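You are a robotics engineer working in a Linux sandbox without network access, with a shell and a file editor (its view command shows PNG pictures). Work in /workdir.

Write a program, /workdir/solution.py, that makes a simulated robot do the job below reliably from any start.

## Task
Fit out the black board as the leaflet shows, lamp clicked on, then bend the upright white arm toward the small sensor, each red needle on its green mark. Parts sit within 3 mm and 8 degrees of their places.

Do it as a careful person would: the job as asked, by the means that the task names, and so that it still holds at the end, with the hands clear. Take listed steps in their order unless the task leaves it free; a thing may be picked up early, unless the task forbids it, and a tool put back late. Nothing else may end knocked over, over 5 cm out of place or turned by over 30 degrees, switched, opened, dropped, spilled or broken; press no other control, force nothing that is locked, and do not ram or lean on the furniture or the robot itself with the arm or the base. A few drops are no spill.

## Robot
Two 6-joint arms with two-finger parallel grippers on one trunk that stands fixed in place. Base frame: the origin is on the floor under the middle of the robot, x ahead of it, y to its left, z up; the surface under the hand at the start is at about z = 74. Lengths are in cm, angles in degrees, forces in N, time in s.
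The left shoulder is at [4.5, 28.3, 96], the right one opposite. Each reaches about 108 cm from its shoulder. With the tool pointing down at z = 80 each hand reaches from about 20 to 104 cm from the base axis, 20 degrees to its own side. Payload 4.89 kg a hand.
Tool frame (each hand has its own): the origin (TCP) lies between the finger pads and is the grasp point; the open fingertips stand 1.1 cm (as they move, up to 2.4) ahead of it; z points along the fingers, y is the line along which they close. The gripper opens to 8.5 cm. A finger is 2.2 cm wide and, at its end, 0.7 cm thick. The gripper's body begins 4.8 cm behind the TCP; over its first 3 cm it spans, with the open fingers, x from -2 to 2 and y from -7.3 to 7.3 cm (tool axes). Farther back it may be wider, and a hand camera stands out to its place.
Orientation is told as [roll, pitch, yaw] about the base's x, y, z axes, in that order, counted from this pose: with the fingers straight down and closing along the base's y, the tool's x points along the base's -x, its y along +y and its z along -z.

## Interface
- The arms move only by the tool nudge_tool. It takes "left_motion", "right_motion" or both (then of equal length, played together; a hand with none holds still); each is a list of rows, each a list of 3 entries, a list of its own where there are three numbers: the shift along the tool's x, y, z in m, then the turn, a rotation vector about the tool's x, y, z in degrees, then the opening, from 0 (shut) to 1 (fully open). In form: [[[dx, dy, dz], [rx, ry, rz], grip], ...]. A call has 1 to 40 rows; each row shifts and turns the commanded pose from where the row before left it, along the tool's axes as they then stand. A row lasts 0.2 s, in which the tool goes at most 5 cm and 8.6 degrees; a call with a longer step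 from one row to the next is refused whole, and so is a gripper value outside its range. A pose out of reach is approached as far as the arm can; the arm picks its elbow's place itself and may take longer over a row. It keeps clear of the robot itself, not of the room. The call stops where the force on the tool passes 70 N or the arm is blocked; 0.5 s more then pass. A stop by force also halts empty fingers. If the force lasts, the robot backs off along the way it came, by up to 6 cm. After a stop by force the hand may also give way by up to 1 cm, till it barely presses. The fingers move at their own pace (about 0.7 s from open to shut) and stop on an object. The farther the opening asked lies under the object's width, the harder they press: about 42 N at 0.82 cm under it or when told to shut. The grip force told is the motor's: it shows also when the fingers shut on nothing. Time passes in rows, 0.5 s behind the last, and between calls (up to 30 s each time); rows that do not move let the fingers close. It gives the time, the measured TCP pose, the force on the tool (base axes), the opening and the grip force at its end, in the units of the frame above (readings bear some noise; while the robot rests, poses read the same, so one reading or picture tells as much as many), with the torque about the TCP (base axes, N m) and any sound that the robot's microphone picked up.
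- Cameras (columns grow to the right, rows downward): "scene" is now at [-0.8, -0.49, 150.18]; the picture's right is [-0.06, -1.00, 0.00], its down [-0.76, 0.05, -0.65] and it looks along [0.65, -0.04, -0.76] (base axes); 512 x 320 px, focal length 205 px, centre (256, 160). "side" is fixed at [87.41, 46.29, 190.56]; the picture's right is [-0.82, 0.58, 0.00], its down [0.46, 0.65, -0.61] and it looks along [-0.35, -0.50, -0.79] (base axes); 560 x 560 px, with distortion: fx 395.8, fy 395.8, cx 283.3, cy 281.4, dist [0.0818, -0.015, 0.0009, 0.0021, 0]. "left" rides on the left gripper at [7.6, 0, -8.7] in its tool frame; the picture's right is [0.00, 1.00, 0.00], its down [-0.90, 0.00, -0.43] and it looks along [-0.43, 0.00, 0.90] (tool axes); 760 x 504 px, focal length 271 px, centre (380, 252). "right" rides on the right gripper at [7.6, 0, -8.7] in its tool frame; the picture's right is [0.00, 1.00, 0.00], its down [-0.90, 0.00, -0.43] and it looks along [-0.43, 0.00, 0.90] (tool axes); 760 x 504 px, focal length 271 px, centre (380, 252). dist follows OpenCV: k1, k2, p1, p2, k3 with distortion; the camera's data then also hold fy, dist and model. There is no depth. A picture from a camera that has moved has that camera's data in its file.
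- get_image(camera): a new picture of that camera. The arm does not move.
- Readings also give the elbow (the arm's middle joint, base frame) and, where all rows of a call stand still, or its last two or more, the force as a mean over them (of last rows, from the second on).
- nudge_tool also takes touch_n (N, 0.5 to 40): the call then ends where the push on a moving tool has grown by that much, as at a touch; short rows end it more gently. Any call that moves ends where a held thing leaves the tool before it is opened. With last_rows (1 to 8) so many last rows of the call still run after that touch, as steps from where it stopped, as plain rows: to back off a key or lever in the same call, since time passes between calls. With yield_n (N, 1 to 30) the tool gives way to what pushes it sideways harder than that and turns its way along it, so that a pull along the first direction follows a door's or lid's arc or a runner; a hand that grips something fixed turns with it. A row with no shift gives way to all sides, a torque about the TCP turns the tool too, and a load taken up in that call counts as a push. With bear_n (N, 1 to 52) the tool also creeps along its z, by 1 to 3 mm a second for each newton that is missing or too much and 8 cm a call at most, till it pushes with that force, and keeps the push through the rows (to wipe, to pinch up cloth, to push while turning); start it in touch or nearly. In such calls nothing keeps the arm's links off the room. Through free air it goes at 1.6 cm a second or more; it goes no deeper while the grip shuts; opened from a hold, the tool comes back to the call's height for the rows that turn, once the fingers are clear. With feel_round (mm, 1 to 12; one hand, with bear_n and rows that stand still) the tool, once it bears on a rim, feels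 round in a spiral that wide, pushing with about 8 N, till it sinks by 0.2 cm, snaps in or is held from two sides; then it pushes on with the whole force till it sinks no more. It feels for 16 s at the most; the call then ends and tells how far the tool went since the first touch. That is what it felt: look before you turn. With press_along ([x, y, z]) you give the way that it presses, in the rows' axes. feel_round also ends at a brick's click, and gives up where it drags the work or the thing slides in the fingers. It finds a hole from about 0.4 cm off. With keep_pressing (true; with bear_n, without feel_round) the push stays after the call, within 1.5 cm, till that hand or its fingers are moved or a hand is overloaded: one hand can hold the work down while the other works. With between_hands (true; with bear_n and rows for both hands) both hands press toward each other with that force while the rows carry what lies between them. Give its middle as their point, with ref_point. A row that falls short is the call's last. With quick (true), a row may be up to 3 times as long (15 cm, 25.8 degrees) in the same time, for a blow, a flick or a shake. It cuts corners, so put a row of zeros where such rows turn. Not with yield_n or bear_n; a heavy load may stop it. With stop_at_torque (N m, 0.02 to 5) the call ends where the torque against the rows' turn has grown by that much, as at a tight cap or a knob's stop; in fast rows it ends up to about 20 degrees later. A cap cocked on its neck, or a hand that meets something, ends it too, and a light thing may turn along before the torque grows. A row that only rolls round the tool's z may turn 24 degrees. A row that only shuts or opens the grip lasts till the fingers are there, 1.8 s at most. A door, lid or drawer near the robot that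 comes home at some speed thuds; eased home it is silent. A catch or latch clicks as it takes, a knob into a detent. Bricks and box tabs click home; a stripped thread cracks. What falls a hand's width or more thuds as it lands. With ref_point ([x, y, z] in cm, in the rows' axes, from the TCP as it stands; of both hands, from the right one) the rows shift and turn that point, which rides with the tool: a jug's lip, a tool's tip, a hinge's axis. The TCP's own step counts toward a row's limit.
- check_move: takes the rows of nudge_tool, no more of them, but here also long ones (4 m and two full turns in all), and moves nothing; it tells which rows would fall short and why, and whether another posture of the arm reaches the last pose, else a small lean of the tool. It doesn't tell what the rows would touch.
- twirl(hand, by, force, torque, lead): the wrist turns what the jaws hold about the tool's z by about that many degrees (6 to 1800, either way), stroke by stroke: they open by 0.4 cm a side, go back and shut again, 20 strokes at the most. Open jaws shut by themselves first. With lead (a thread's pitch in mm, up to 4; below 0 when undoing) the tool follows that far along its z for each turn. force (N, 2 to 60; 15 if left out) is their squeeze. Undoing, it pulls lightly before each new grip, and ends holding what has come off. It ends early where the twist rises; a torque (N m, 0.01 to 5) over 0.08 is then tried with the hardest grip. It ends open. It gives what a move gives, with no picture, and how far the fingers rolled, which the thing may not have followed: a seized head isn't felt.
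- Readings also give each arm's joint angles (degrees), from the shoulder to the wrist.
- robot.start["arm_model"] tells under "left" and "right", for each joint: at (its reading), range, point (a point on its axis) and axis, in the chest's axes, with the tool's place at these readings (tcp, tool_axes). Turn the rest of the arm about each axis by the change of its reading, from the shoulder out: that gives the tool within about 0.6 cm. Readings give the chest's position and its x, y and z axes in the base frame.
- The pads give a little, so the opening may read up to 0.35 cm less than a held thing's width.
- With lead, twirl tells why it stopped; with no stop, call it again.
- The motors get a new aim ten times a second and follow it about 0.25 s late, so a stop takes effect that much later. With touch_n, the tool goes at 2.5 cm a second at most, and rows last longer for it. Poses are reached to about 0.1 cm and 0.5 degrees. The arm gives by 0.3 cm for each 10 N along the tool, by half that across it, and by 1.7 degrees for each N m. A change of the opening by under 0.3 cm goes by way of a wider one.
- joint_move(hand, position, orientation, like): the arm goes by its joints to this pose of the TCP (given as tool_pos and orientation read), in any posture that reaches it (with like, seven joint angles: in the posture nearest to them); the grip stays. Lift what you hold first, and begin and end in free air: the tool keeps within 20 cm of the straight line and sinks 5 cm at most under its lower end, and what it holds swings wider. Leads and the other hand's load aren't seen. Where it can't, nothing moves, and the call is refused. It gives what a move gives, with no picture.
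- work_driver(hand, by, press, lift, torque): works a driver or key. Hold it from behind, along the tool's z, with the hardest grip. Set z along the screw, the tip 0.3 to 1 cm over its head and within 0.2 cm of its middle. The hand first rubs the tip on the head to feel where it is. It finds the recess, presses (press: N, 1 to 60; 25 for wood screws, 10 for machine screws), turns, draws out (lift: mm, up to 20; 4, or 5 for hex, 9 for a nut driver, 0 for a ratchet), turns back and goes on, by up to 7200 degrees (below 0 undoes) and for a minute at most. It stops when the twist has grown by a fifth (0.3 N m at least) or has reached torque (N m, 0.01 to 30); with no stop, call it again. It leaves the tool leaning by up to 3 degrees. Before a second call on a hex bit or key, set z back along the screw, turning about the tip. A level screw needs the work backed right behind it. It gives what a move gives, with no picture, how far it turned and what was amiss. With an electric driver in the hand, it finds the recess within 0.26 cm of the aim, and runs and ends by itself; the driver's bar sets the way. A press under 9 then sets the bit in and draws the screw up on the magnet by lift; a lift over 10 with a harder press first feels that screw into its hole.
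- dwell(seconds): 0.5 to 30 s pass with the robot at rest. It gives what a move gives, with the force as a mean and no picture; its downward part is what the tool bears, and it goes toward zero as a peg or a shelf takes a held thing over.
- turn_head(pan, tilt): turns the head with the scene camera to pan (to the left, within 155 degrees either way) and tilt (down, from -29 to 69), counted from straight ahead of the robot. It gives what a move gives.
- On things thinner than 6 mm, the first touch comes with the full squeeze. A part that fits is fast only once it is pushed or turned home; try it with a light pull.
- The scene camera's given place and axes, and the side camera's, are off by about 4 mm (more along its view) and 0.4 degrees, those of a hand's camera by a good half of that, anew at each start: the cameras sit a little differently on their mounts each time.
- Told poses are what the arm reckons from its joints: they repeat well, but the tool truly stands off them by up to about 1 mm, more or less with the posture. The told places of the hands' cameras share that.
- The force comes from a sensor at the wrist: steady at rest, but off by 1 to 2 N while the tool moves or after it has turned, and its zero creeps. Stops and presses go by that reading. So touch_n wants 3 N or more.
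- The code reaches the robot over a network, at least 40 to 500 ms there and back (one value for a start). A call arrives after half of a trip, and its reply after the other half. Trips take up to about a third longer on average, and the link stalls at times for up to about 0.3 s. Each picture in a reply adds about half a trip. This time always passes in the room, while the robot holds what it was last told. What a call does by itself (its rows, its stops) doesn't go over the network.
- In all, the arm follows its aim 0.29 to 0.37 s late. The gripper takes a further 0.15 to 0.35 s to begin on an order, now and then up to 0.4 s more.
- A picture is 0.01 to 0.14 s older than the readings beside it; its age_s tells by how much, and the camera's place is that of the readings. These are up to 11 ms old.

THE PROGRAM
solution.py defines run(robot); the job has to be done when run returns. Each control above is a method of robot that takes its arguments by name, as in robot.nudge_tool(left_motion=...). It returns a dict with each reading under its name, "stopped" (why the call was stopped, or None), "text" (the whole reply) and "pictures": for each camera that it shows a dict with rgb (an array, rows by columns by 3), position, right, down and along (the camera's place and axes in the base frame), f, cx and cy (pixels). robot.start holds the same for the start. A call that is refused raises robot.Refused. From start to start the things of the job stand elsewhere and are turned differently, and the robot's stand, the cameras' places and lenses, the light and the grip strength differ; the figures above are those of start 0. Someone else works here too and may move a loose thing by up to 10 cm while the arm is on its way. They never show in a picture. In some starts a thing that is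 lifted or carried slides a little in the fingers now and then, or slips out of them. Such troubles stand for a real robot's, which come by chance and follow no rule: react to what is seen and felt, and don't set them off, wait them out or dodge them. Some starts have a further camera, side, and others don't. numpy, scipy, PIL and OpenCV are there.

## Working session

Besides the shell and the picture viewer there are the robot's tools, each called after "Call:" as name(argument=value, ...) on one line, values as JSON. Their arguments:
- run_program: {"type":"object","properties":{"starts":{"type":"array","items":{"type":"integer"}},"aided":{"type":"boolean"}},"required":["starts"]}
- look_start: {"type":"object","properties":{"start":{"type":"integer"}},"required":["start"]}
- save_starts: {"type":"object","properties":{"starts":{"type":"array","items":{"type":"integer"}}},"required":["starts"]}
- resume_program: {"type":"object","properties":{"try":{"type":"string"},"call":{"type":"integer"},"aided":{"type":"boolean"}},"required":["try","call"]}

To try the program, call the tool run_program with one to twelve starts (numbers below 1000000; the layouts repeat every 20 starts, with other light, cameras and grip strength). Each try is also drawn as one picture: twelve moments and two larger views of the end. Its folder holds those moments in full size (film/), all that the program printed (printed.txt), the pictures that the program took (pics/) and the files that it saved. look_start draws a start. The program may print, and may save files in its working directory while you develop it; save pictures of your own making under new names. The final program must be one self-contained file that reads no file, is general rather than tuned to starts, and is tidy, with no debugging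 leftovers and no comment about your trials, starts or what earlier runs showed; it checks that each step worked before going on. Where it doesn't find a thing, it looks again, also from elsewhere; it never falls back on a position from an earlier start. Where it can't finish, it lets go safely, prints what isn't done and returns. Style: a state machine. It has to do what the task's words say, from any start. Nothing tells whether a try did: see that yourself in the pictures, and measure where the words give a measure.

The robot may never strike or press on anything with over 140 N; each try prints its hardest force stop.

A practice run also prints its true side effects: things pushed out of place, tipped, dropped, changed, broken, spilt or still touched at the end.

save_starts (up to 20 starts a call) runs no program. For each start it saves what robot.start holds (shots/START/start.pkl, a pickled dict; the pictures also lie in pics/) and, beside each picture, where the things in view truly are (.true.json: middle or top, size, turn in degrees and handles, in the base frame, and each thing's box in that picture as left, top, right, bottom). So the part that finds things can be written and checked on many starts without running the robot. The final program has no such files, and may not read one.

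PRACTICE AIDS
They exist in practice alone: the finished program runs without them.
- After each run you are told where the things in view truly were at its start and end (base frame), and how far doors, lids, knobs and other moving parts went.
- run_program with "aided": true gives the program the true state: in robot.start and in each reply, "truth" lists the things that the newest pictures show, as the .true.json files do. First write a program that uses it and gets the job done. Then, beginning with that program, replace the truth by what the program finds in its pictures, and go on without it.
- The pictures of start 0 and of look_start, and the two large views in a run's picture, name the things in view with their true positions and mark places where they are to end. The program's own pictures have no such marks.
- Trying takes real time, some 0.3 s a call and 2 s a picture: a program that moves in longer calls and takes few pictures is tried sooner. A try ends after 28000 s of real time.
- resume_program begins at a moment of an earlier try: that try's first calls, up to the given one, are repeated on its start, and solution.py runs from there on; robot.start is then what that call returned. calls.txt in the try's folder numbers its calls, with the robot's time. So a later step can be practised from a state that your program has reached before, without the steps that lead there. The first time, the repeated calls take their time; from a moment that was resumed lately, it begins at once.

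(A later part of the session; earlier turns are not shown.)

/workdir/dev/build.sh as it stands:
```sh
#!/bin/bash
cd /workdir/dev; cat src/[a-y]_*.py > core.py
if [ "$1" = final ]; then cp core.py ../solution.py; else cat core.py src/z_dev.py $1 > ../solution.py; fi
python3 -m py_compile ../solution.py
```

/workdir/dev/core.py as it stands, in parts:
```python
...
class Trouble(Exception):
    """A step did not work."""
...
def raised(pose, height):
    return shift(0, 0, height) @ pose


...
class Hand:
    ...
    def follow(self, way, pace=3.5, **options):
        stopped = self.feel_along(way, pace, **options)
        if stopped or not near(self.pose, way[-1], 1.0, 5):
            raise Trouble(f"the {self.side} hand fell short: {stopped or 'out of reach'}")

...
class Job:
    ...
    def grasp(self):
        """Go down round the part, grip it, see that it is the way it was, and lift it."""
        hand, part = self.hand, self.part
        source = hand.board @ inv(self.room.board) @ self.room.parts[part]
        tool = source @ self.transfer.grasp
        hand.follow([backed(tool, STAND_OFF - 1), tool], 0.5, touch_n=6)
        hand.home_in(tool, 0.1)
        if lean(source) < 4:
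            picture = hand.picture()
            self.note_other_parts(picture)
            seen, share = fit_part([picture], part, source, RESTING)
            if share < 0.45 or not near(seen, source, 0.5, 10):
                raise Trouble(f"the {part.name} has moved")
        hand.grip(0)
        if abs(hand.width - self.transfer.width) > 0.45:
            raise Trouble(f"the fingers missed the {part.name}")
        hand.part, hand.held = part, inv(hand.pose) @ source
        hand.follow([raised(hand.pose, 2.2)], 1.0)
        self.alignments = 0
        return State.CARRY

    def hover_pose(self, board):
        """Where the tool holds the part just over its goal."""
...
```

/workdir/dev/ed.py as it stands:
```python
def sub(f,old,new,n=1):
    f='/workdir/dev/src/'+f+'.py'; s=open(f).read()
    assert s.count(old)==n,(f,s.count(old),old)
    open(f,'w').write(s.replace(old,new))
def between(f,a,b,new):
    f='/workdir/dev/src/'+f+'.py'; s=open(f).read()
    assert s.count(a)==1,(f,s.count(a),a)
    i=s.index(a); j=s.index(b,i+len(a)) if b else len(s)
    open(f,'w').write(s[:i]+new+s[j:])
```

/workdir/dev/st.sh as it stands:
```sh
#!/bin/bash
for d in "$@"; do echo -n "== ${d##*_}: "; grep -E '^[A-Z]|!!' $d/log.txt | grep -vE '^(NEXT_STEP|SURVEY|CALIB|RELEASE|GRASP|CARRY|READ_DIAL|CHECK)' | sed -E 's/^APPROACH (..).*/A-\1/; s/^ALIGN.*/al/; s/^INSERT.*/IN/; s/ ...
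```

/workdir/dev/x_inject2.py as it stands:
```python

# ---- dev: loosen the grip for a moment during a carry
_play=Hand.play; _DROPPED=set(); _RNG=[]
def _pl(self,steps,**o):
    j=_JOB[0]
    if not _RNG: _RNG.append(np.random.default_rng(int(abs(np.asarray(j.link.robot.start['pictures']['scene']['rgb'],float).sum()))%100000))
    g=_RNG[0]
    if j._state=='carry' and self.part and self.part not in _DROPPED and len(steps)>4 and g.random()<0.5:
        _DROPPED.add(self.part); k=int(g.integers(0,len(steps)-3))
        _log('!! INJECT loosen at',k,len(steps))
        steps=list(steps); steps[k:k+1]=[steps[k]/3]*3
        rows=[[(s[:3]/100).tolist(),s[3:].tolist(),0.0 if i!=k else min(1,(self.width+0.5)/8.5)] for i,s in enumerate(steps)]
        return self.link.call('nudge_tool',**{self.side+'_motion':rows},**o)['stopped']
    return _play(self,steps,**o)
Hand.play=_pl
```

Call:
run_program(starts=[70,71,72,73,74,75,76,77,78,79,80,93], aided=true)

```text
start 70: the program ran to its end; ended at 359 s after 193 calls; force stops 0; side effects: none; picture: runs/018_start70/film.png
truly, at the start (base frame, cm): battery pack middle [74.2, -19.3, 75.5], turned 4.0 degrees; sensor nest middle [67.6, 24.7, 75.2], turned 45.0 degrees; small target sensor middle [80.8, 34.9, 75.1], turned 144.0 degrees; warning lamp middle [60.3, -11.3, 76.1], turned 13.0 degrees; teaching arm elbow middle [79.0, -8.8, 100.2], turned to -0.0 degrees (shut -15.0, open 90.0); teaching arm wrist middle [79.0, -8.8, 108.7], turned to -0.0 degrees (shut -15.0, open 90.0); teaching arm shoulder middle [78.9, -8.8, 89.5], turned to 0.0 degrees (shut -15.0, open 60.0); teaching arm turret middle [78.8, -8.8, 82.2], turned to 0.0 degrees (shut -30.0, open 60.0)
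truly, at the end (base frame, cm): battery pack middle [66.7, -5.7, 77.0], turned -90.0 degrees; sensor nest middle [67.1, 11.8, 76.7], turned 90.0 degrees; small target sensor middle [67.2, 11.8, 78.4], turned 90.0 degrees; warning lamp middle [81.0, 15.5, 78.6], turned 4.0 degrees; large setting master middle [58.1, 65.2, 75.8], turned -90.0 degrees; vacuum manifold middle [61.5, -80.3, 74.6], turned -90.0 degrees; wrist adapter middle [61.5, -89.8, 77.5], turned -90.0 degrees
truly, parts that move: teaching arm elbow turns from -15 (shut) to 90 (open) degrees: -0 at the start, -0 to 60.7 on the way, 60.7 at the end; teaching arm wrist turns from -15 (shut) to 90 (open) degrees: -0 at the start, -0 to 44.9 on the way, 44.8 at the end; teaching arm shoulder turns from -15 (shut) to 60 (open) degrees: 0 at the start, -0.1 to 46.9 on the way, 46.2 at the end; teaching arm turret turns from -30 (shut) to 60 (open) degrees: 0 at the start, 0 to 30 on the way, 29.4 at the end
CARRY: the sensor has slipped
The board is fitted out and each needle is on its mark.

start 71: the program ran to its end; ended at 368 s after 181 calls; force stops 0; side effects: none; picture: runs/018_start71/film.png
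truly, at the start (base frame, cm): battery pack middle [47.3, -3.7, 75.5], turned -106.0 degrees; sensor nest middle [47.4, 33.9, 75.2], turned -143.0 degrees; small target sensor middle [72.5, 27.9, 75.1], turned 113.0 degrees; warning lamp middle [63.2, -17.6, 76.1], turned -151.0 degrees; teaching arm wrist middle [69.0, -3.8, 108.7], turned to -0.0 degrees (shut -15.0, open 90.0); teaching arm elbow middle [69.0, -3.8, 100.2], turned to -0.0 degrees (shut -15.0, open 90.0); teaching arm shoulder middle [68.9, -3.8, 89.5], turned to 0.0 degrees (shut -15.0, open 60.0); teaching arm turret middle [68.9, -3.8, 82.2], turned to 0.0 degrees (shut -30.0, open 60.0)
truly, at the end (base frame, cm): battery pack middle [56.7, -0.7, 77.0], turned -90.0 degrees; sensor nest middle [57.1, 16.8, 76.7], turned -90.0 degrees; small target sensor middle [57.1, 16.8, 78.4], turned 90.0 degrees; warning lamp middle [71.0, 20.5, 78.6], turned -159.0 degrees; large setting master middle [48.1, 70.2, 75.8], turned -90.0 degrees; vacuum manifold middle [51.5, -75.3, 74.6], turned -90.0 degrees; wrist adapter middle [51.5, -84.8, 77.5], turned -90.0 degrees; blue tray middle [73.3, 78.7, 75.4], turned -90.0 degrees
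truly, parts that move: teaching arm wrist turns from -15 (shut) to 90 (open) degrees: -0 at the start, -0 to 45.7 on the way, 45.6 at the end; teaching arm elbow turns from -15 (shut) to 90 (open) degrees: -0 at the start, -0 to 59.5 on the way, 59.1 at the end; teaching arm shoulder turns from -15 (shut) to 60 (open) degrees: 0 at the start, 0 to 46.6 on the way, 46.6 at the end; teaching arm turret turns from -30 (shut) to 60 (open) degrees: 0 at the start, 0 to 30.3 on the way, 29.9 at the end
The board is fitted out and each needle is on its mark.

start 72: the program ran to its end; ended at 369 s after 176 calls; force stops 0; side effects: none; picture: runs/018_start72/film.png
truly, at the start (base frame, cm): battery pack middle [70.6, -20.2, 75.5], turned 160.0 degrees; sensor nest middle [50.0, 28.0, 75.2], turned -97.0 degrees; small target sensor middle [65.8, 38.3, 75.1], turned 28.0 degrees; warning lamp middle [43.5, -3.4, 76.1], turned 86.0 degrees; teaching arm wrist middle [64.0, -3.8, 108.7], turned to -0.0 degrees (shut -15.0, open 90.0); teaching arm elbow middle [64.0, -3.8, 100.2], turned to -0.0 degrees (shut -15.0, open 90.0); teaching arm shoulder middle [63.9, -3.8, 89.5], turned to 0.0 degrees (shut -15.0, open 60.0); teaching arm turret middle [63.9, -3.8, 82.2], turned to 0.0 degrees (shut -30.0, open 60.0); leaflet middle [87.1, 27.6, 87.3], turned -106.0 degrees; large setting master middle [43.1, 70.2, 75.8], turned -90.0 degrees
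truly, at the end (base frame, cm): battery pack middle [51.7, -0.8, 77.0], turned 90.0 degrees; sensor nest middle [52.1, 16.9, 76.7], turned -90.0 degrees; small target sensor middle [52.2, 16.9, 78.4], turned 90.0 degrees; warning lamp middle [66.0, 20.5, 78.6], turned 68.0 degrees; large setting master middle [43.1, 70.2, 75.8], turned -90.0 degrees; vacuum manifold middle [46.5, -75.3, 74.6], turned -90.0 degrees; wrist adapter middle [46.5, -84.8, 77.5], turned -90.0 degrees; blue tray middle [68.3, 78.7, 75.4], turned -90.0 degrees
truly, parts that move: teaching arm wrist turns from -15 (shut) to 90 (open) degrees: -0 at the start, -0 to 44.2 on the way, 44.2 at the end; teaching arm elbow turns from -15 (shut) to 90 (open) degrees: -0 at the start, -0 to 62.2 on the way, 62.2 at the end; teaching arm shoulder turns from -15 (shut) to 60 (open) degrees: 0 at the start, 0 to 47.1 on the way, 45.7 at the end; teaching arm turret turns from -30 (shut) to 60 (open) degrees: 0 at the start, -0.2 to 30.4 on the way, 29.6 at the end
The board is fitted out and each needle is on its mark.

start 73: the program ran to its end; ended at 413 s after 200 calls; force stops 0; side effects: none; picture: runs/018_start73/film.png
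truly, at the start (base frame, cm): battery pack middle [81.4, -1.2, 75.5], turned -5.0 degrees; sensor nest middle [45.7, 26.8, 75.2], turned -164.0 degrees; small target sensor middle [69.3, 43.9, 75.1], turned 29.0 degrees; warning lamp middle [48.6, -6.5, 76.1], turned -21.0 degrees; teaching arm wrist middle [69.0, 1.3, 108.7], turned to -0.0 degrees (shut -15.0, open 90.0); teaching arm elbow middle [69.0, 1.3, 100.2], turned to -0.0 degrees (shut -15.0, open 90.0); teaching arm shoulder middle [68.9, 1.3, 89.5], turned to 0.0 degrees (shut -15.0, open 60.0); teaching arm turret middle [68.9, 1.3, 82.2], turned to 0.0 degrees (shut -30.0, open 60.0); leaflet middle [99.7, 31.0, 87.3], turned -94.0 degrees
truly, at the end (base frame, cm): battery pack middle [56.7, 4.3, 77.0], turned -90.0 degrees; sensor nest middle [57.1, 21.8, 76.7], turned -90.0 degrees; small target sensor middle [57.1, 21.8, 78.4], turned 90.0 degrees; warning lamp middle [71.0, 25.5, 78.6], turned -31.0 degrees; vacuum manifold middle [51.5, -70.3, 74.6], turned -90.0 degrees; wrist adapter middle [51.5, -79.8, 77.5], turned -90.0 degrees; teaching arm wrist middle [59.3, 17.8, 87.5], turned to 44.7 degrees (shut -15.0, open 90.0)
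truly, parts that move: teaching arm wrist turns from -15 (shut) to 90 (open) degrees: -0 at the start, -0 to 44.7 on the way, 44.7 at the end; teaching arm elbow turns from -15 (shut) to 90 (open) degrees: -0 at the start, -0 to 60.3 on the way, 60.3 at the end; teaching arm shoulder turns from -15 (shut) to 60 (open) degrees: 0 at the start, 0 to 46.4 on the way, 45.4 at the end; teaching arm turret turns from -30 (shut) to 60 (open) degrees: 0 at the start, 0 to 31.2 on the way, 30.4 at the end
The board is fitted out and each needle is on its mark.

start 74: the program ran to its end; ended at 392 s after 204 calls; force stops 0; side effects: none; picture: runs/018_start74/film.png
truly, at the start (base frame, cm): battery pack middle [54.6, -18.6, 75.5], turned -78.0 degrees; sensor nest middle [82.0, 29.1, 75.2], turned 107.0 degrees; small target sensor middle [52.6, 11.1, 75.1], turned 102.0 degrees; warning lamp middle [62.8, -28.7, 76.1], turned 34.0 degrees; teaching arm wrist middle [74.0, -8.8, 108.7], turned to -0.0 degrees (shut -15.0, open 90.0); teaching arm elbow middle [74.0, -8.8, 100.2], turned to -0.0 degrees (shut -15.0, open 90.0); teaching arm shoulder middle [73.9, -8.8, 89.5], turned to 0.0 degrees (shut -15.0, open 60.0); teaching arm turret middle [73.8, -8.8, 82.2], turned to 0.0 degrees (shut -30.0, open 60.0)
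truly, at the end (base frame, cm): battery pack middle [61.7, -5.7, 77.0], turned -90.0 degrees; sensor nest middle [62.1, 11.8, 76.7], turned -90.0 degrees; small target sensor middle [62.1, 11.8, 78.4], turned 90.0 degrees; warning lamp middle [76.0, 15.5, 78.6], turned 24.0 degrees; large setting master middle [53.1, 65.2, 75.8], turned -90.0 degrees; vacuum manifold middle [56.5, -80.3, 74.6], turned -90.0 degrees; wrist adapter middle [56.5, -89.8, 77.5], turned -90.0 degrees; blue tray middle [78.3, 73.7, 75.4], turned -90.0 degrees
truly, parts that move: teaching arm wrist turns from -15 (shut) to 90 (open) degrees: -0 at the start, -0 to 45 on the way, 45 at the end; teaching arm elbow turns from -15 (shut) to 90 (open) degrees: -0 at the start, -0 to 59.7 on the way, 59.7 at the end; teaching arm shoulder turns from -15 (shut) to 60 (open) degrees: 0 at the start, 0 to 46.6 on the way, 45.9 at the end; teaching arm turret turns from -30 (shut) to 60 (open) degrees: 0 at the start, -0.1 to 30.2 on the way, 30 at the end
The board is fitted out and each needle is on its mark.

start 75: the program ran to its end; ended at 373 s after 187 calls; force stops 0; side effects: none; picture: runs/018_start75/film.png
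truly, at the start (base frame, cm): battery pack middle [66.8, -37.7, 75.5], turned -123.0 degrees; sensor nest middle [55.8, 11.7, 75.2], turned 146.0 degrees; small target sensor middle [69.7, 18.5, 75.1], turned 105.0 degrees; warning lamp middle [60.5, -6.1, 76.1], turned 110.0 degrees; teaching arm wrist middle [79.0, -13.8, 108.7], turned to -0.0 degrees (shut -15.0, open 90.0); teaching arm elbow middle [79.0, -13.8, 100.2], turned to -0.0 degrees (shut -15.0, open 90.0); teaching arm shoulder middle [78.9, -13.8, 89.5], turned to 0.0 degrees (shut -15.0, open 60.0); teaching arm turret middle [78.8, -13.8, 82.2], turned to 0.0 degrees (shut -30.0, open 60.0)
truly, at the end (base frame, cm): battery pack middle [66.7, -10.8, 77.0], turned 90.0 degrees; sensor nest middle [67.1, 6.8, 76.7], turned 90.0 degrees; small target sensor middle [67.1, 6.8, 78.4], turned 90.0 degrees; warning lamp middle [81.0, 10.5, 78.6], turned 100.0 degrees; large setting master middle [58.1, 60.2, 75.8], turned -90.0 degrees; vacuum manifold middle [61.5, -85.3, 74.6], turned -90.0 degrees
truly, parts that move: teaching arm wrist turns from -15 (shut) to 90 (open) degrees: -0 at the start, -0 to 45.4 on the way, 45.4 at the end; teaching arm elbow turns from -15 (shut) to 90 (open) degrees: -0 at the start, -0 to 59 on the way, 58.9 at the end; teaching arm shoulder turns from -15 (shut) to 60 (open) degrees: 0 at the start, -0.1 to 46.7 on the way, 46.7 at the end; teaching arm turret turns from -30 (shut) to 60 (open) degrees: 0 at the start, -0.1 to 29.7 on the way, 29.4 at the end
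GRASP: the battery has moved
The board is fitted out and each needle is on its mark.

start 76: the program ran to its end; ended at 400 s after 196 calls; force stops 0; side effects: none; picture: runs/018_start76/film.png
truly, at the start (base frame, cm): battery pack middle [66.9, -17.5, 75.5], turned -88.0 degrees; sensor nest middle [55.6, 44.5, 75.2], turned -158.0 degrees; small target sensor middle [41.9, 27.4, 75.1], turned 116.0 degrees; warning lamp middle [44.4, -17.7, 76.1], turned -102.0 degrees; teaching arm elbow middle [64.0, 1.2, 100.2], turned to -0.0 degrees (shut -15.0, open 90.0); teaching arm wrist middle [64.0, 1.2, 108.7], turned to -0.0 degrees (shut -15.0, open 90.0); teaching arm shoulder middle [63.9, 1.2, 89.5], turned to 0.0 degrees (shut -15.0, open 60.0); teaching arm turret middle [63.9, 1.2, 82.2], turned to 0.0 degrees (shut -30.0, open 60.0); leaflet middle [83.2, 22.2, 87.3], turned -95.0 degrees
truly, at the end (base frame, cm): battery pack middle [51.7, 4.2, 77.0], turned -90.0 degrees; sensor nest middle [52.1, 21.8, 76.7], turned 90.0 degrees; small target sensor middle [52.1, 21.8, 78.4], turned 90.0 degrees; warning lamp middle [66.0, 25.5, 78.6], turned -112.0 degrees; vacuum manifold middle [46.5, -70.3, 74.6], turned -90.0 degrees; large setting master middle [43.1, 75.2, 75.8], turned -90.0 degrees; wrist adapter middle [46.5, -79.8, 77.5], turned -90.0 degrees; blue tray middle [68.3, 83.7, 75.4], turned -90.0 degrees; teaching arm wrist middle [54.5, 17.9, 87.1], turned to 44.8 degrees (shut -15.0, open 90.0)
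truly, parts that move: teaching arm elbow turns from -15 (shut) to 90 (open) degrees: -0 at the start, -0 to 60.5 on the way, 60.5 at the end; teaching arm wrist turns from -15 (shut) to 90 (open) degrees: -0 at the start, -0 to 44.8 on the way, 44.8 at the end; teaching arm shoulder turns from -15 (shut) to 60 (open) degrees: 0 at the start, 0 to 46.6 on the way, 46.5 at the end; teaching arm turret turns from -30 (shut) to 60 (open) degrees: 0 at the start, 0 to 30.3 on the way, 29.7 at the end
The board is fitted out and each needle is on its mark.

start 77: the program ran to its end; ended at 372 s after 189 calls; force stops 0; side effects: none; picture: runs/018_start77/film.png
truly, at the start (base frame, cm): battery pack middle [43.4, -18.5, 75.5], turned -133.0 degrees; sensor nest middle [53.2, 43.1, 75.2], turned 110.0 degrees; small target sensor middle [68.5, 39.8, 75.1], turned -125.0 degrees; warning lamp middle [61.9, -16.4, 76.1], turned -120.0 degrees; teaching arm wrist middle [64.0, -3.8, 108.7], turned to -0.0 degrees (shut -15.0, open 90.0); teaching arm elbow middle [64.0, -3.8, 100.2], turned to -0.0 degrees (shut -15.0, open 90.0); teaching arm shoulder middle [63.9, -3.8, 89.5], turned to 0.0 degrees (shut -15.0, open 60.0); teaching arm turret middle [63.9, -3.8, 82.2], turned to 0.0 degrees (shut -30.0, open 60.0); leaflet middle [86.0, 31.3, 87.3], turned -98.0 degrees; large setting master middle [43.1, 70.2, 75.8], turned -90.0 degrees
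truly, at the end (base frame, cm): battery pack middle [51.7, -0.8, 77.0], turned -90.0 degrees; sensor nest middle [52.1, 16.9, 76.7], turned 90.0 degrees; small target sensor middle [52.1, 16.9, 78.4], turned -90.0 degrees; warning lamp middle [66.0, 20.5, 78.6], turned -129.0 degrees; vacuum manifold middle [46.5, -75.3, 74.6], turned -90.0 degrees; wrist adapter middle [46.5, -84.8, 77.5], turned -90.0 degrees; blue tray middle [68.3, 78.7, 75.4], turned -90.0 degrees
truly, parts that move: teaching arm wrist turns from -15 (shut) to 90 (open) degrees: -0 at the start, -0 to 45.3 on the way, 45.3 at the end; teaching arm elbow turns from -15 (shut) to 90 (open) degrees: -0 at the start, -0 to 59 on the way, 59 at the end; teaching arm shoulder turns from -15 (shut) to 60 (open) degrees: 0 at the start, -0.2 to 46.7 on the way, 46.5 at the end; teaching arm turret turns from -30 (shut) to 60 (open) degrees: 0 at the start, -0.1 to 30.7 on the way, 30 at the end
The board is fitted out and each needle is on its mark.

start 78: the program ran to its end; ended at 394 s after 200 calls; force stops 0; side effects: none; picture: runs/018_start78/film.png
truly, at the start (base frame, cm): battery pack middle [57.1, 1.7, 75.5], turned -51.0 degrees; sensor nest middle [58.2, 16.4, 75.2], turned -33.0 degrees; small target sensor middle [78.6, 21.4, 75.1], turned -1.0 degrees; warning lamp middle [61.3, -27.5, 76.1], turned 123.0 degrees; teaching arm elbow middle [79.0, -13.8, 100.2], turned to -0.0 degrees (shut -15.0, open 90.0); teaching arm wrist middle [79.0, -13.8, 108.7], turned to -0.0 degrees (shut -15.0, open 90.0); teaching arm shoulder middle [78.9, -13.8, 89.5], turned to 0.0 degrees (shut -15.0, open 60.0); teaching arm turret middle [78.8, -13.8, 82.2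], turned to 0.0 degrees (shut -30.0, open 60.0)
truly, at the end (base frame, cm): battery pack middle [66.7, -10.8, 77.0], turned 90.0 degrees; sensor nest middle [67.1, 6.9, 76.7], turned -90.0 degrees; small target sensor middle [67.0, 6.9, 78.4], turned 90.0 degrees; warning lamp middle [81.0, 10.5, 78.6], turned 114.0 degrees; large setting master middle [58.1, 60.2, 75.8], turned -90.0 degrees; vacuum manifold middle [61.5, -85.3, 74.6], turned -90.0 degrees
truly, parts that move: teaching arm elbow turns from -15 (shut) to 90 (open) degrees: -0 at the start, -0 to 60.2 on the way, 60.2 at the end; teaching arm wrist turns from -15 (shut) to 90 (open) degrees: -0 at the start, -0 to 45.8 on the way, 45.8 at the end; teaching arm shoulder turns from -15 (shut) to 60 (open) degrees: 0 at the start, 0 to 46.3 on the way, 45.9 at the end; teaching arm turret turns from -30 (shut) to 60 (open) degrees: 0 at the start, 0 to 30.7 on the way, 30.1 at the end
CARRY: the right hand fell short: stopped in row 1 (right hand): the held thing left the tool; the commanded pose is now the measured one
The board is fitted out and each needle is on its mark.

start 79: the program ran to its end; ended at 401 s after 206 calls; force stops 0; side effects: none; picture: runs/018_start79/film.png
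truly, at the start (base frame, cm): battery pack middle [44.5, -27.6, 75.5], turned 155.0 degrees; sensor nest middle [43.3, 10.5, 75.2], turned 48.0 degrees; small target sensor middle [44.2, -3.5, 75.1], turned -151.0 degrees; warning lamp middle [69.4, -26.3, 76.1], turned 104.0 degrees; teaching arm wrist middle [64.0, -13.8, 108.7], turned to -0.0 degrees (shut -15.0, open 90.0); teaching arm elbow middle [64.0, -13.8, 100.2], turned to -0.0 degrees (shut -15.0, open 90.0); teaching arm shoulder middle [63.9, -13.8, 89.5], turned to 0.0 degrees (shut -15.0, open 60.0); teaching arm turret middle [63.8, -13.8, 82.2], turned to 0.0 degrees (shut -30.0, open 60.0); leaflet middle [81.4, 31.2, 87.3], turned -72.0 degrees
truly, at the end (base frame, cm): battery pack middle [51.7, -10.8, 77.0], turned 90.0 degrees; sensor nest middle [52.1, 6.9, 76.7], turned 90.0 degrees; small target sensor middle [52.1, 6.9, 78.4], turned 90.0 degrees; warning lamp middle [66.0, 10.5, 78.6], turned 92.0 degrees; large setting master middle [43.1, 60.2, 75.8], turned -90.0 degrees; blue tray middle [68.3, 68.7, 75.4], turned -90.0 degrees; vacuum manifold middle [46.5, -85.3, 74.6], turned -90.0 degrees
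truly, parts that move: teaching arm wrist turns from -15 (shut) to 90 (open) degrees: -0 at the start, -0 to 44.8 on the way, 44.7 at the end; teaching arm elbow turns from -15 (shut) to 90 (open) degrees: -0 at the start, -0 to 58.5 on the way, 58.5 at the end; teaching arm shoulder turns from -15 (shut) to 60 (open) degrees: 0 at the start, 0 to 47.3 on the way, 47.1 at the end; teaching arm turret turns from -30 (shut) to 60 (open) degrees: 0 at the start, 0 to 29.8 on the way, 29.3 at the end
CARRY: the right hand fell short: stopped in row 5 (right hand): the held thing left the tool; the commanded pose is now the measured one
The board is fitted out and each needle is on its mark.

start 80: the program ran to its end; ended at 395 s after 189 calls; force stops 0; side effects: none; picture: runs/018_start80/film.png
truly, at the start (base frame, cm): battery pack middle [56.4, -38.8, 75.5], turned 43.0 degrees; sensor nest middle [73.0, 13.2, 75.2], turned 112.0 degrees; small target sensor middle [68.9, 25.9, 75.1], turned 94.0 degrees; warning lamp middle [75.8, -30.4, 76.1], turned 166.0 degrees; teaching arm wrist middle [64.0, -13.7, 108.7], turned to -0.0 degrees (shut -15.0, open 90.0); teaching arm elbow middle [64.0, -13.7, 100.2], turned to -0.0 degrees (shut -15.0, open 90.0); teaching arm shoulder middle [63.9, -13.7, 89.5], turned to 0.0 degrees (shut -15.0, open 60.0); teaching arm turret middle [63.9, -13.7, 82.2], turned to 0.0 degrees (shut -30.0, open 60.0); leaflet middle [90.5, 16.0, 87.3], turned -83.0 degrees
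truly, at the end (base frame, cm): battery pack middle [51.7, -10.8, 77.0], turned 90.0 degrees; sensor nest middle [52.1, 6.8, 76.7], turned 90.0 degrees; small target sensor middle [52.1, 6.8, 78.4], turned 90.0 degrees; warning lamp middle [66.0, 10.5, 78.6], turned 156.0 degrees; large setting master middle [43.1, 60.2, 75.8], turned -90.0 degrees; blue tray middle [68.3, 68.8, 75.4], turned -90.0 degrees; vacuum manifold middle [46.5, -85.3, 74.6], turned -90.0 degrees
truly, parts that move: teaching arm wrist turns from -15 (shut) to 90 (open) degrees: -0 at the start, -0 to 45 on the way, 44.9 at the end; teaching arm elbow turns from -15 (shut) to 90 (open) degrees: -0 at the start, -0 to 60.1 on the way, 60.1 at the end; teaching arm shoulder turns from -15 (shut) to 60 (open) degrees: 0 at the start, 0 to 45.9 on the way, 45.9 at the end; teaching arm turret turns from -30 (shut) to 60 (open) degrees: 0 at the start, -0.2 to 30.6 on the way, 29.9 at the end
The board is fitted out and each needle is on its mark.

start 93: the program ran to its end; ended at 427 s after 196 calls; force stops 0; side effects: none; picture: runs/018_start93/film.png
truly, at the start (base frame, cm): battery pack middle [81.4, -1.2, 75.5], turned -5.0 degrees; sensor nest middle [45.7, 26.8, 75.2], turned -164.0 degrees; small target sensor middle [69.3, 43.9, 75.1], turned 29.0 degrees; warning lamp middle [48.6, -6.6, 76.1], turned -21.0 degrees; teaching arm elbow middle [69.0, 1.2, 100.2], turned to -0.0 degrees (shut -15.0, open 90.0); teaching arm wrist middle [69.0, 1.2, 108.7], turned to -0.0 degrees (shut -15.0, open 90.0); teaching arm shoulder middle [68.9, 1.2, 89.5], turned to 0.0 degrees (shut -15.0, open 60.0); teaching arm turret middle [68.9, 1.2, 82.2],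 turned to 0.0 degrees (shut -30.0, open 60.0); large setting master middle [48.1, 75.2, 75.8], turned -90.0 degrees
truly, at the end (base frame, cm): battery pack middle [56.7, 4.2, 77.0], turned -90.0 degrees; sensor nest middle [57.1, 21.9, 76.7], turned -90.0 degrees; small target sensor middle [57.1, 21.9, 78.4], turned 90.0 degrees; warning lamp middle [71.0, 25.5, 78.6], turned -31.0 degrees; vacuum manifold middle [51.5, -70.3, 74.6], turned -90.0 degrees; large setting master middle [48.1, 75.2, 75.8], turned -90.0 degrees; wrist adapter middle [51.5, -79.8, 77.5], turned -90.0 degrees; teaching arm wrist middle [59.6, 17.9, 87.3], turned to 44.8 degrees (shut -15.0, open 90.0)
truly, parts that move: teaching arm elbow turns from -15 (shut) to 90 (open) degrees: -0 at the start, -0 to 60.4 on the way, 60.4 at the end; teaching arm wrist turns from -15 (shut) to 90 (open) degrees: -0 at the start, -0 to 44.8 on the way, 44.8 at the end; teaching arm shoulder turns from -15 (shut) to 60 (open) degrees: 0 at the start, 0 to 46.6 on the way, 45.8 at the end; teaching arm turret turns from -30 (shut) to 60 (open) degrees: 0 at the start, -0.1 to 29.8 on the way, 29.4 at the end
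The board is fitted out and each needle is on its mark.
```

```bash
cd /workdir/dev; ./st.sh ../runs/018_*; cd ../runs; for s in 70 75 78 79; do echo == $s; grep -B6 -A7 'TROUBLE' 018_start$s/log.txt | grep -E '#|TROUBLE' | cut -c1-170; done; cat /tmp/a.txt
```

```text
== start70: A-ba al al IN A-ne al al IN A-se !! the sensor has slipped  SEARCH-se A-se al al IN A-la al al IN Bt Bs Be Bw INSPECT  
== start71: A-ba al al IN A-ne al al IN A-se al al IN A-la SETDOWN A-la al al IN Bt Bs Be Bw INSPECT  
== start72: A-ba al al IN A-ne al al IN A-se al al IN A-la al al IN Bt Bs Be Bw INSPECT  
== start73: SEARCH-ba A-ba SEARCH-ba A-ba al al IN A-ne al al IN A-se al al IN A-la al al IN Bt Bs Be Bw INSPECT  
== start74: A-ba al al IN A-ne SEARCH-ne A-ne al al IN A-se al al IN A-la SETDOWN A-la al al IN Bt Bs Be Bw INSPECT  
== start75: A-ba !! the battery has moved  SEARCH-ba A-ba al al IN A-ne al al IN A-se al al IN A-la al al IN Bt Bs Be Bw INSPECT  
== start76: A-ba al al IN A-ne SEARCH-ne A-ne al al IN A-se al al IN A-la al al IN Bt Bs Be Be Bw INSPECT  
== start77: A-ba al al IN A-ne al al IN A-se al al IN A-la SETDOWN A-la al IN Bt Bs Be Bw INSPECT  
== start78: A-ba SEARCH-ba A-ba !! DROP  SEARCH-ba A-ba al al IN A-ne al al IN A-se al al IN A-la al al IN Bt Bs Be Bw INSPECT  
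== start79: A-ba al al IN A-ne al al IN A-se !! DROP  SEARCH-se A-se al al IN A-la SETDOWN A-la al al IN Bt Bs Be Bw INSPECT  
== start80: A-ba al al IN A-ne al al IN A-se al al IN A-la SETDOWN A-la al al IN Bt Bs Be Bw INSPECT  
== start93: SEARCH-ba A-ba SEARCH-ba A-ba al al IN A-ne al al IN A-se al al IN A-la al al IN Bt Bs Be Bw INSPECT  
== 70
  #76 l 1  [80.87, 34.88, 77.47] [0.2, -0.2, -36.3] F [-0.1, 0.4, 0.4] w 2.4  
  #77 l 4  [80.83, 34.87, 79.67] [0.2, -0.2, -36.3] F [0.0, 0.1, -1.0] w 2.4  
  #78 l 7 {'touch_n': 12} [74.62, 30.75, 79.4] [0.1, -0.2, -49.8] F [0.0, 0.0, 0.5] w 2.4  
  #79 l 7 {'touch_n': 12} [70.3, 24.91, 79.36] [0.4, -0.2, -64.3] F [-0.2, 1.0, -0.2] w 0.0  
!! TROUBLE the sensor has slipped
  #80 l 1  [70.3, 24.91, 79.37] [0.4, -0.2, -64.3] F [-0.3, 0.8, 0.0] w 1.48  
  #81 l 12 {'touch_n': 10} [70.25, 24.9, 84.29] [0.4, -0.2, -64.3] F [-0.4, -0.5, -0.4] w 1.48  
  #82 l 6  [73.52, 28.58, 86.52] [-0.1, -27.4, -45.0] F [-0.1, -1.4, 0.4] w 1.48  
  #83 PIC 23 left [('sensor', [69.9, 25.2, 75.1], 117.0, 0)]
  #84 l 7  [72.56, 28.26, 84.71] [0.0, -17.4, -0.2] F [1.6, -0.5, 1.2] w 1.48  
== 75
  #26 PIC 11 right [('pack', [66.8, -37.7, 75.5], -123.0, 0)]
  #27 r 12 {'touch_n': 6} [66.87, -37.79, 78.03] [-0.1, 0.2, 57.3] F [-0.3, -0.6, -0.5] w 5.4  
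  #28 PIC 12 right [('pack', [57.2, -36.0, 75.5], -128.0, 0)]
!! TROUBLE the battery has moved
  #29 r 1  [66.87, -37.79, 78.04] [-0.1, 0.2, 57.3] F [-0.1, -0.5, -0.5] w 5.4  
  #30 r 12 {'touch_n': 10} [66.84, -37.79, 83.05] [-0.1, 0.2, 57.3] F [0.1, 0.0, -0.5] w 5.43  
  #31 r 15  [66.65, -37.48, 86.46] [0.3, -27.4, -45.2] F [-6.5, 1.4, 6.2] w 5.43  
  #32 PIC 13 right [('pack', [57.2, -36.0, 75.5], -128.0, 0)]
  #33 r 7  [65.61, -37.74, 84.73] [-0.3, -17.5, -0.1] F [-3.7, 1.0, 5.1] w 5.43  
== 78
  #39 PIC 16 right [('pack', [57.7, -5.0, 75.5], -54.0, 0)]
  #40 r 1  [57.78, -5.1, 78.05] [0.1, -0.2, -54.1] F [0.1, 0.2, -0.1] w 3.0  
  #41 r 4  [57.79, -5.12, 80.24] [0.1, -0.2, -54.1] F [0.2, 0.3, -0.7] w 0.0  
  #42 r 5 {'touch_n': 12} [57.78, -5.11, 80.22] [0.1, -0.2, -54.1] F [0.0, -0.5, 0.3] w 0.0 row 1 (right hand): the held thing left the tool; the commanded  
!! TROUBLE the right hand fell short: stopped in row 1 (right hand): the held thing left the tool; the commanded pose is now the measured one
  #43 r 1  [57.78, -5.11, 80.23] [0.1, -0.2, -54.1] F [-0.2, -0.3, 0.1] w 1.48  
  #44 r 12 {'touch_n': 10} [57.75, -5.13, 85.2] [0.1, -0.2, -54.1] F [0.4, 0.2, -0.4] w 1.48  
  #45 r 5  [57.59, -4.81, 86.45] [0.2, -27.2, -45.1] F [0.5, 0.3, -1.1] w 1.48  
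  #46 PIC 17 right [('pack', [57.9, -4.8, 75.5], -54.0, 0)]
  #47 r 7  [56.59, -5.12, 84.62] [0.0, -17.4, -0.2] F [1.9, 0.8, -1.4] w 1.48  
== 79
  #75 r 1  [44.2, -3.52, 77.5] [0.0, 0.0, 28.8] F [0.0, 0.0, 0.2] w 2.4  
  #76 r 4  [44.23, -3.56, 79.67] [0.0, 0.0, 28.8] F [0.0, -0.1, -0.5] w 2.4  
  #77 r 7 {'touch_n': 12} [45.78, 1.93, 80.88] [-0.1, 0.0, 53.9] F [0.3, -0.5, -0.5] w 2.4  
  #78 r 7 {'touch_n': 12} [48.05, 4.53, 82.78] [-0.1, 0.2, 69.6] F [1.0, 0.9, -0.3] w 0.0 row 5 (right hand): the held thing left the tool; the commanded  
!! TROUBLE the right hand fell short: stopped in row 5 (right hand): the held thing left the tool; the commanded pose is now the measured one
  #79 r 1  [48.05, 4.53, 82.79] [-0.1, 0.2, 69.6] F [0.6, 0.5, -0.1] w 1.47  
  #80 r 12 {'touch_n': 10} [48.03, 4.53, 87.72] [-0.1, 0.2, 69.6] F [0.1, -0.2, -0.3] w 1.47  
  #81 r 16  [45.96, 0.8, 86.47] [0.2, -27.3, -44.9] F [-2.8, 0.7, -0.7] w 1.47  
  #82 PIC 23 right [('sensor', [43.7, 5.5, 75.1], -90.0, 0)]
  #83 r 7  [44.95, 0.52, 84.64] [0.0, -17.5, -0.1] F [-1.7, 0.2, -0.6] w 1.47  
2 battery [18.9 -5.6] -75 no transfer None 1s
2 nest [18.6 13.9] 106 no transfer None 1s
160 2
```

```bash
cd /workdir/runs; for s in 73 93; do echo == $s; awk '/^SEARCH/{c++} c>=1&&c<3' 018_start$s/log.txt | head -64 | grep -v "find_fallen . None" | cut -c1-150 | awk 'NR>12'; done | head -90
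```

```text
== 73
      find_fallen 5 [81.56 -1.52 75.48] yaw 175.0 lean 1.4
NEXT_STEP battery
APPROACH battery
      transfer right grasp [0.   0.44 1.35] yaw -90.0 lean 18.0 w 6.0 open 8.4 goal [-3.   2.   1.5] yaw 90.0 lean 0.0 final False
  #35 l 19  [49.95, 57.99, 104.06] [-0.1, -0.2, 0.1] F [0.1, -0.9, -0.9] w 8.53  
  #36 r 1  [49.89, -58.04, 104.1] [-0.3, -0.6, 0.2] F [0.3, 1.0, 0.0] w 8.53  
  #37 r 21  [81.38, -3.36, 81.74] [0.3, -18.3, 84.6] F [-0.1, 3.1, 0.2] w 8.53  
  #38 PIC 16 right [('pack', [82.8, -10.0, 75.5], -9.0, 0)]
      fit_part battery [81.49 -1.38 75.59] yaw 174.9 lean 0.0 share 0.00
SEARCH battery
  #39 r 7  [81.3, -1.59, 86.63] [0.1, -27.3, 45.0] F [-0.6, 1.8, 0.0] w 8.53  
  #40 PIC 17 right [('pack', [82.8, -10.0, 75.5], -9.0, 0)]
  #41 r 7  [81.45, -2.62, 84.76] [-0.1, -17.5, 90.0] F [-0.1, 3.6, 1.0] w 8.53  
  #42 PIC 18 right [('pack', [82.8, -10.0, 75.5], -9.0, 0)]
  #43 r 7  [81.78, -1.6, 86.5] [0.0, -27.2, 135.0] F [-0.4, 3.9, 1.0] w 8.53  
  #44 PIC 19 right [('pack', [82.8, -10.0, 75.5], -9.0, 0)]
      find_fallen 3 [82.78 -9.9  75.62] yaw -9.3 lean 4.0
  #45 r 24  [84.22, -11.33, 85.37] [-0.1, -13.5, -45.1] F [0.6, -1.2, -0.9] w 8.53  
  #46 PIC 20 right [('pack', [82.8, -10.0, 75.5], -9.0, 0)]
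  #47 r 7  [81.53, -9.99, 83.8] [0.1, -17.4, 0.0] F [0.1, 0.4, -0.4] w 8.53  
  #48 PIC 21 right [('pack', [82.8, -10.0, 75.5], -9.0, 0)]
  #49 r 7  [82.58, -10.04, 85.56] [-0.1, -27.5, 45.1] F [-0.4, 1.4, -0.3] w 8.53  
  #50 PIC 22 right [('pack', [82.8, -10.0, 75.5], -9.0, 0)]
      find_fallen 3 [82.78 -9.94 75.54] yaw 170.6 lean 0.6
NEXT_STEP battery
APPROACH battery
      transfer right grasp [0.   0.   2.49] yaw 180.0 lean 0.0 w 3.0 open 5.4 goal [-6.8 -7.5  1.5] yaw 90.0 lean 0.0 final True
  #51 r 1  [82.58, -10.02, 85.57] [-0.1, -27.5, 45.0] F [-0.1, 2.0, -0.1] w 5.39  
  #52 r 9  [82.73, -9.97, 83.08] [0.0, 0.3, -9.3] F [0.3, 0.1, -0.1] w 5.45  
  #53 PIC 23 right [('pack', [82.8, -10.0, 75.5], -9.0, 0)]
      fit_part battery [82.74 -9.95 75.59] yaw 170.6 lean 0.0 share 1.00
GRASP battery
  #54 r 12 {'touch_n': 6} [82.72, -9.98, 78.13] [0.1, 0.2, -9.3] F [0.3, 0.5, 0.7] w 5.39  
  #55 PIC 24 right [('pack', [82.8, -10.0, 75.5], -9.0, 0)]
      fit_part battery [82.76 -9.95 75.59] yaw 170.6 lean 0.0 share 1.00
  #56 r 1  [82.72, -9.98, 78.16] [0.1, 0.1, -9.3] F [-0.2, -0.3, 0.9] w 2.99  
  #57 r 4  [82.72, -9.96, 80.32] [0.1, 0.0, -9.3] F [0.6, 0.6, -1.0] w 2.99  
CARRY battery
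  #58 r 7 {'touch_n': 12} [75.07, -9.98, 79.85] [0.0, 0.2, -26.9] F [0.4, -0.3, -1.3] w 2.99  
  #59 r 7 {'touch_n': 12} [67.01, -8.94, 84.11] [0.3, -0.2, -49.1] F [0.0, -0.6, -1.2] w 2.99  
  #60 r 7 {'touch_n': 12} [59.97, -5.65, 83.4] [0.1, -0.2, -76.8] F [0.1, -1.1, -0.1] w 2.99  
  #61 r 7 {'touch_n': 12} [57.05, 1.44, 82.17] [0.0, 0.2, -88.6] F [-0.6, -0.4, -0.7] w 2.99  
  #62 r 3 {'touch_n': 12} [56.57, 4.3, 82.33] [0.0, 0.2, -90.0] F [0.1, -0.4, -1.4] w 2.99  
   cpu 5.2
ALIGN battery
  #63 PIC 25 right [('pack', [56.6, 4.3, 79.7], -90.0, 0)]
      fit_part battery [56.52  4.3  79.77] yaw 89.9 lean 0.4 share 0.96
      find_held [-0.01  0.05 -0.07 -0.17 -0.16 -0.11]
  #64 r 3 {'touch_n': 6} [56.77, 4.34, 81.62] [0.1, -0.4, -90.0] F [0.0, 0.0, -1.3] w 2.99  
ALIGN battery
== 93
  #35 l 11  [81.97, -1.29, 85.35] [0.2, -27.1, -90.3] F [0.6, 4.2, -4.5] w 8.51  
  #36 PIC 16 left [('pack', [81.4, -1.2, 75.5], -5.0, 0)]
  #37 l 21  [49.89, 58.05, 103.79] [-0.1, 0.0, 0.1] F [-0.3, -0.1, 0.2] w 8.51  
  #38 r 22  [63.1, 12.04, 86.72] [0.0, -27.3, -44.8] F [-3.0, -0.6, -1.2] w 8.51  
  #39 PIC 17 right [('pack', [81.4, -1.2, 75.5], -5.0, 0)]
  #40 r 7  [62.38, 11.72, 84.65] [0.4, -17.7, -0.2] F [0.4, 0.4, 0.3] w 8.51  
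  #41 PIC 18 right [('pack', [81.4, -1.2, 75.5], -5.0, 0)]
  #42 r 7  [63.33, 11.47, 86.54] [-0.2, -27.0, 45.0] F [4.4, 0.8, 1.4] w 8.51  
  #43 PIC 19 right [('pack', [81.4, -1.2, 75.5], -5.0, 0)]
  #44 r 18  [63.55, 14.46, 97.21] [0.0, -13.3, -89.9] F [-7.0, -1.5, -3.1] w 8.51  
  #45 PIC 20 right [('pack', [81.4, -1.2, 75.5], -5.0, 0)]
      find_fallen 4 [81.45 -1.31 75.59] yaw -6.4 lean 2.8
NEXT_STEP battery
APPROACH battery
      transfer right grasp [-0.   -0.44  1.35] yaw 90.0 lean 18.0 w 6.0 open 8.4 goal [-3.   2.   1.5] yaw -90.0 lean 0.0 final False
  #46 r 1  [63.56, 14.45, 97.21] [0.0, -13.3, -89.8] F [-7.3, -1.3, -3.3] w 8.51  
  #47 r 33  [81.15, -3.34, 81.72] [0.2, -18.0, 83.4] F [6.7, 0.9, 2.9] w 8.51  
  #48 PIC 21 right [('pack', [86.3, -5.9, 75.5], -2.0, 0)]
      fit_part battery [81.45 -1.31 75.54] yaw -6.4 lean 0.0 share 0.00
SEARCH battery
  #49 r 6  [81.19, -1.52, 86.51] [-0.1, -27.3, 44.9] F [4.3, 1.0, 0.9] w 8.51  
  #50 PIC 22 right [('pack', [86.3, -5.9, 75.5], -2.0, 0)]
  #51 r 7  [81.45, -2.51, 84.63] [-0.3, -17.6, 90.0] F [7.1, 1.4, 2.6] w 8.51  
  #52 PIC 23 right [('pack', [86.3, -5.9, 75.5], -2.0, 0)]
  #53 r 7  [81.71, -1.6, 86.54] [0.0, -27.5, 135.1] F [9.5, 1.3, 3.1] w 8.51  
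  #54 PIC 24 right [('pack', [86.3, -5.9, 75.5], -2.0, 0)]
      find_fallen 3 [86.32 -5.91 75.54] yaw 178.0 lean 1.6
NEXT_STEP battery
APPROACH battery
      transfer right grasp [0.   0.   2.49] yaw 180.0 lean 0.0 w 3.0 open 5.4 goal [-6.8 -7.5  1.5] yaw 90.0 lean 0.0 final True
  #55 r 1  [81.7, -1.6, 86.54] [0.0, -27.5, 135.1] F [9.6, 1.2, 3.3] w 5.43  
  #56 r 19  [86.3, -5.92, 83.01] [0.0, -0.1, -1.8] F [-0.6, -0.5, -0.4] w 5.43  
  #57 PIC 25 right [('pack', [86.3, -5.9, 75.5], -2.0, 0)]
      fit_part battery [86.34 -5.9  75.54] yaw 177.6 lean 0.0 share 1.00
GRASP battery
  #58 r 12 {'touch_n': 6} [86.35, -5.91, 78.12] [0.0, -0.1, -2.6] F [0.0, 0.0, -0.2] w 5.39  
  #59 PIC 26 right [('pack', [86.3, -5.9, 75.5], -2.0, 0)]
      fit_part battery [86.3  -5.88 75.54] yaw 177.6 lean 0.0 share 1.00
```

```bash
cd /workdir/dev; python3 - <<'E'
from ed import *
sub('d_job','''        hand.follow([raised(hand.pose, 2.2)], 1.0)
        self.alignments = 0
''','''        hand.follow([raised(hand.pose, 2.2)], 1.0)
        if hand.width < self.transfer.width - 0.5:
            raise Trouble(f"the {part.name} has slipped")
        self.alignments = 0
''')
E
./build.sh x_inject2.py
```

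```text
(no output)
```

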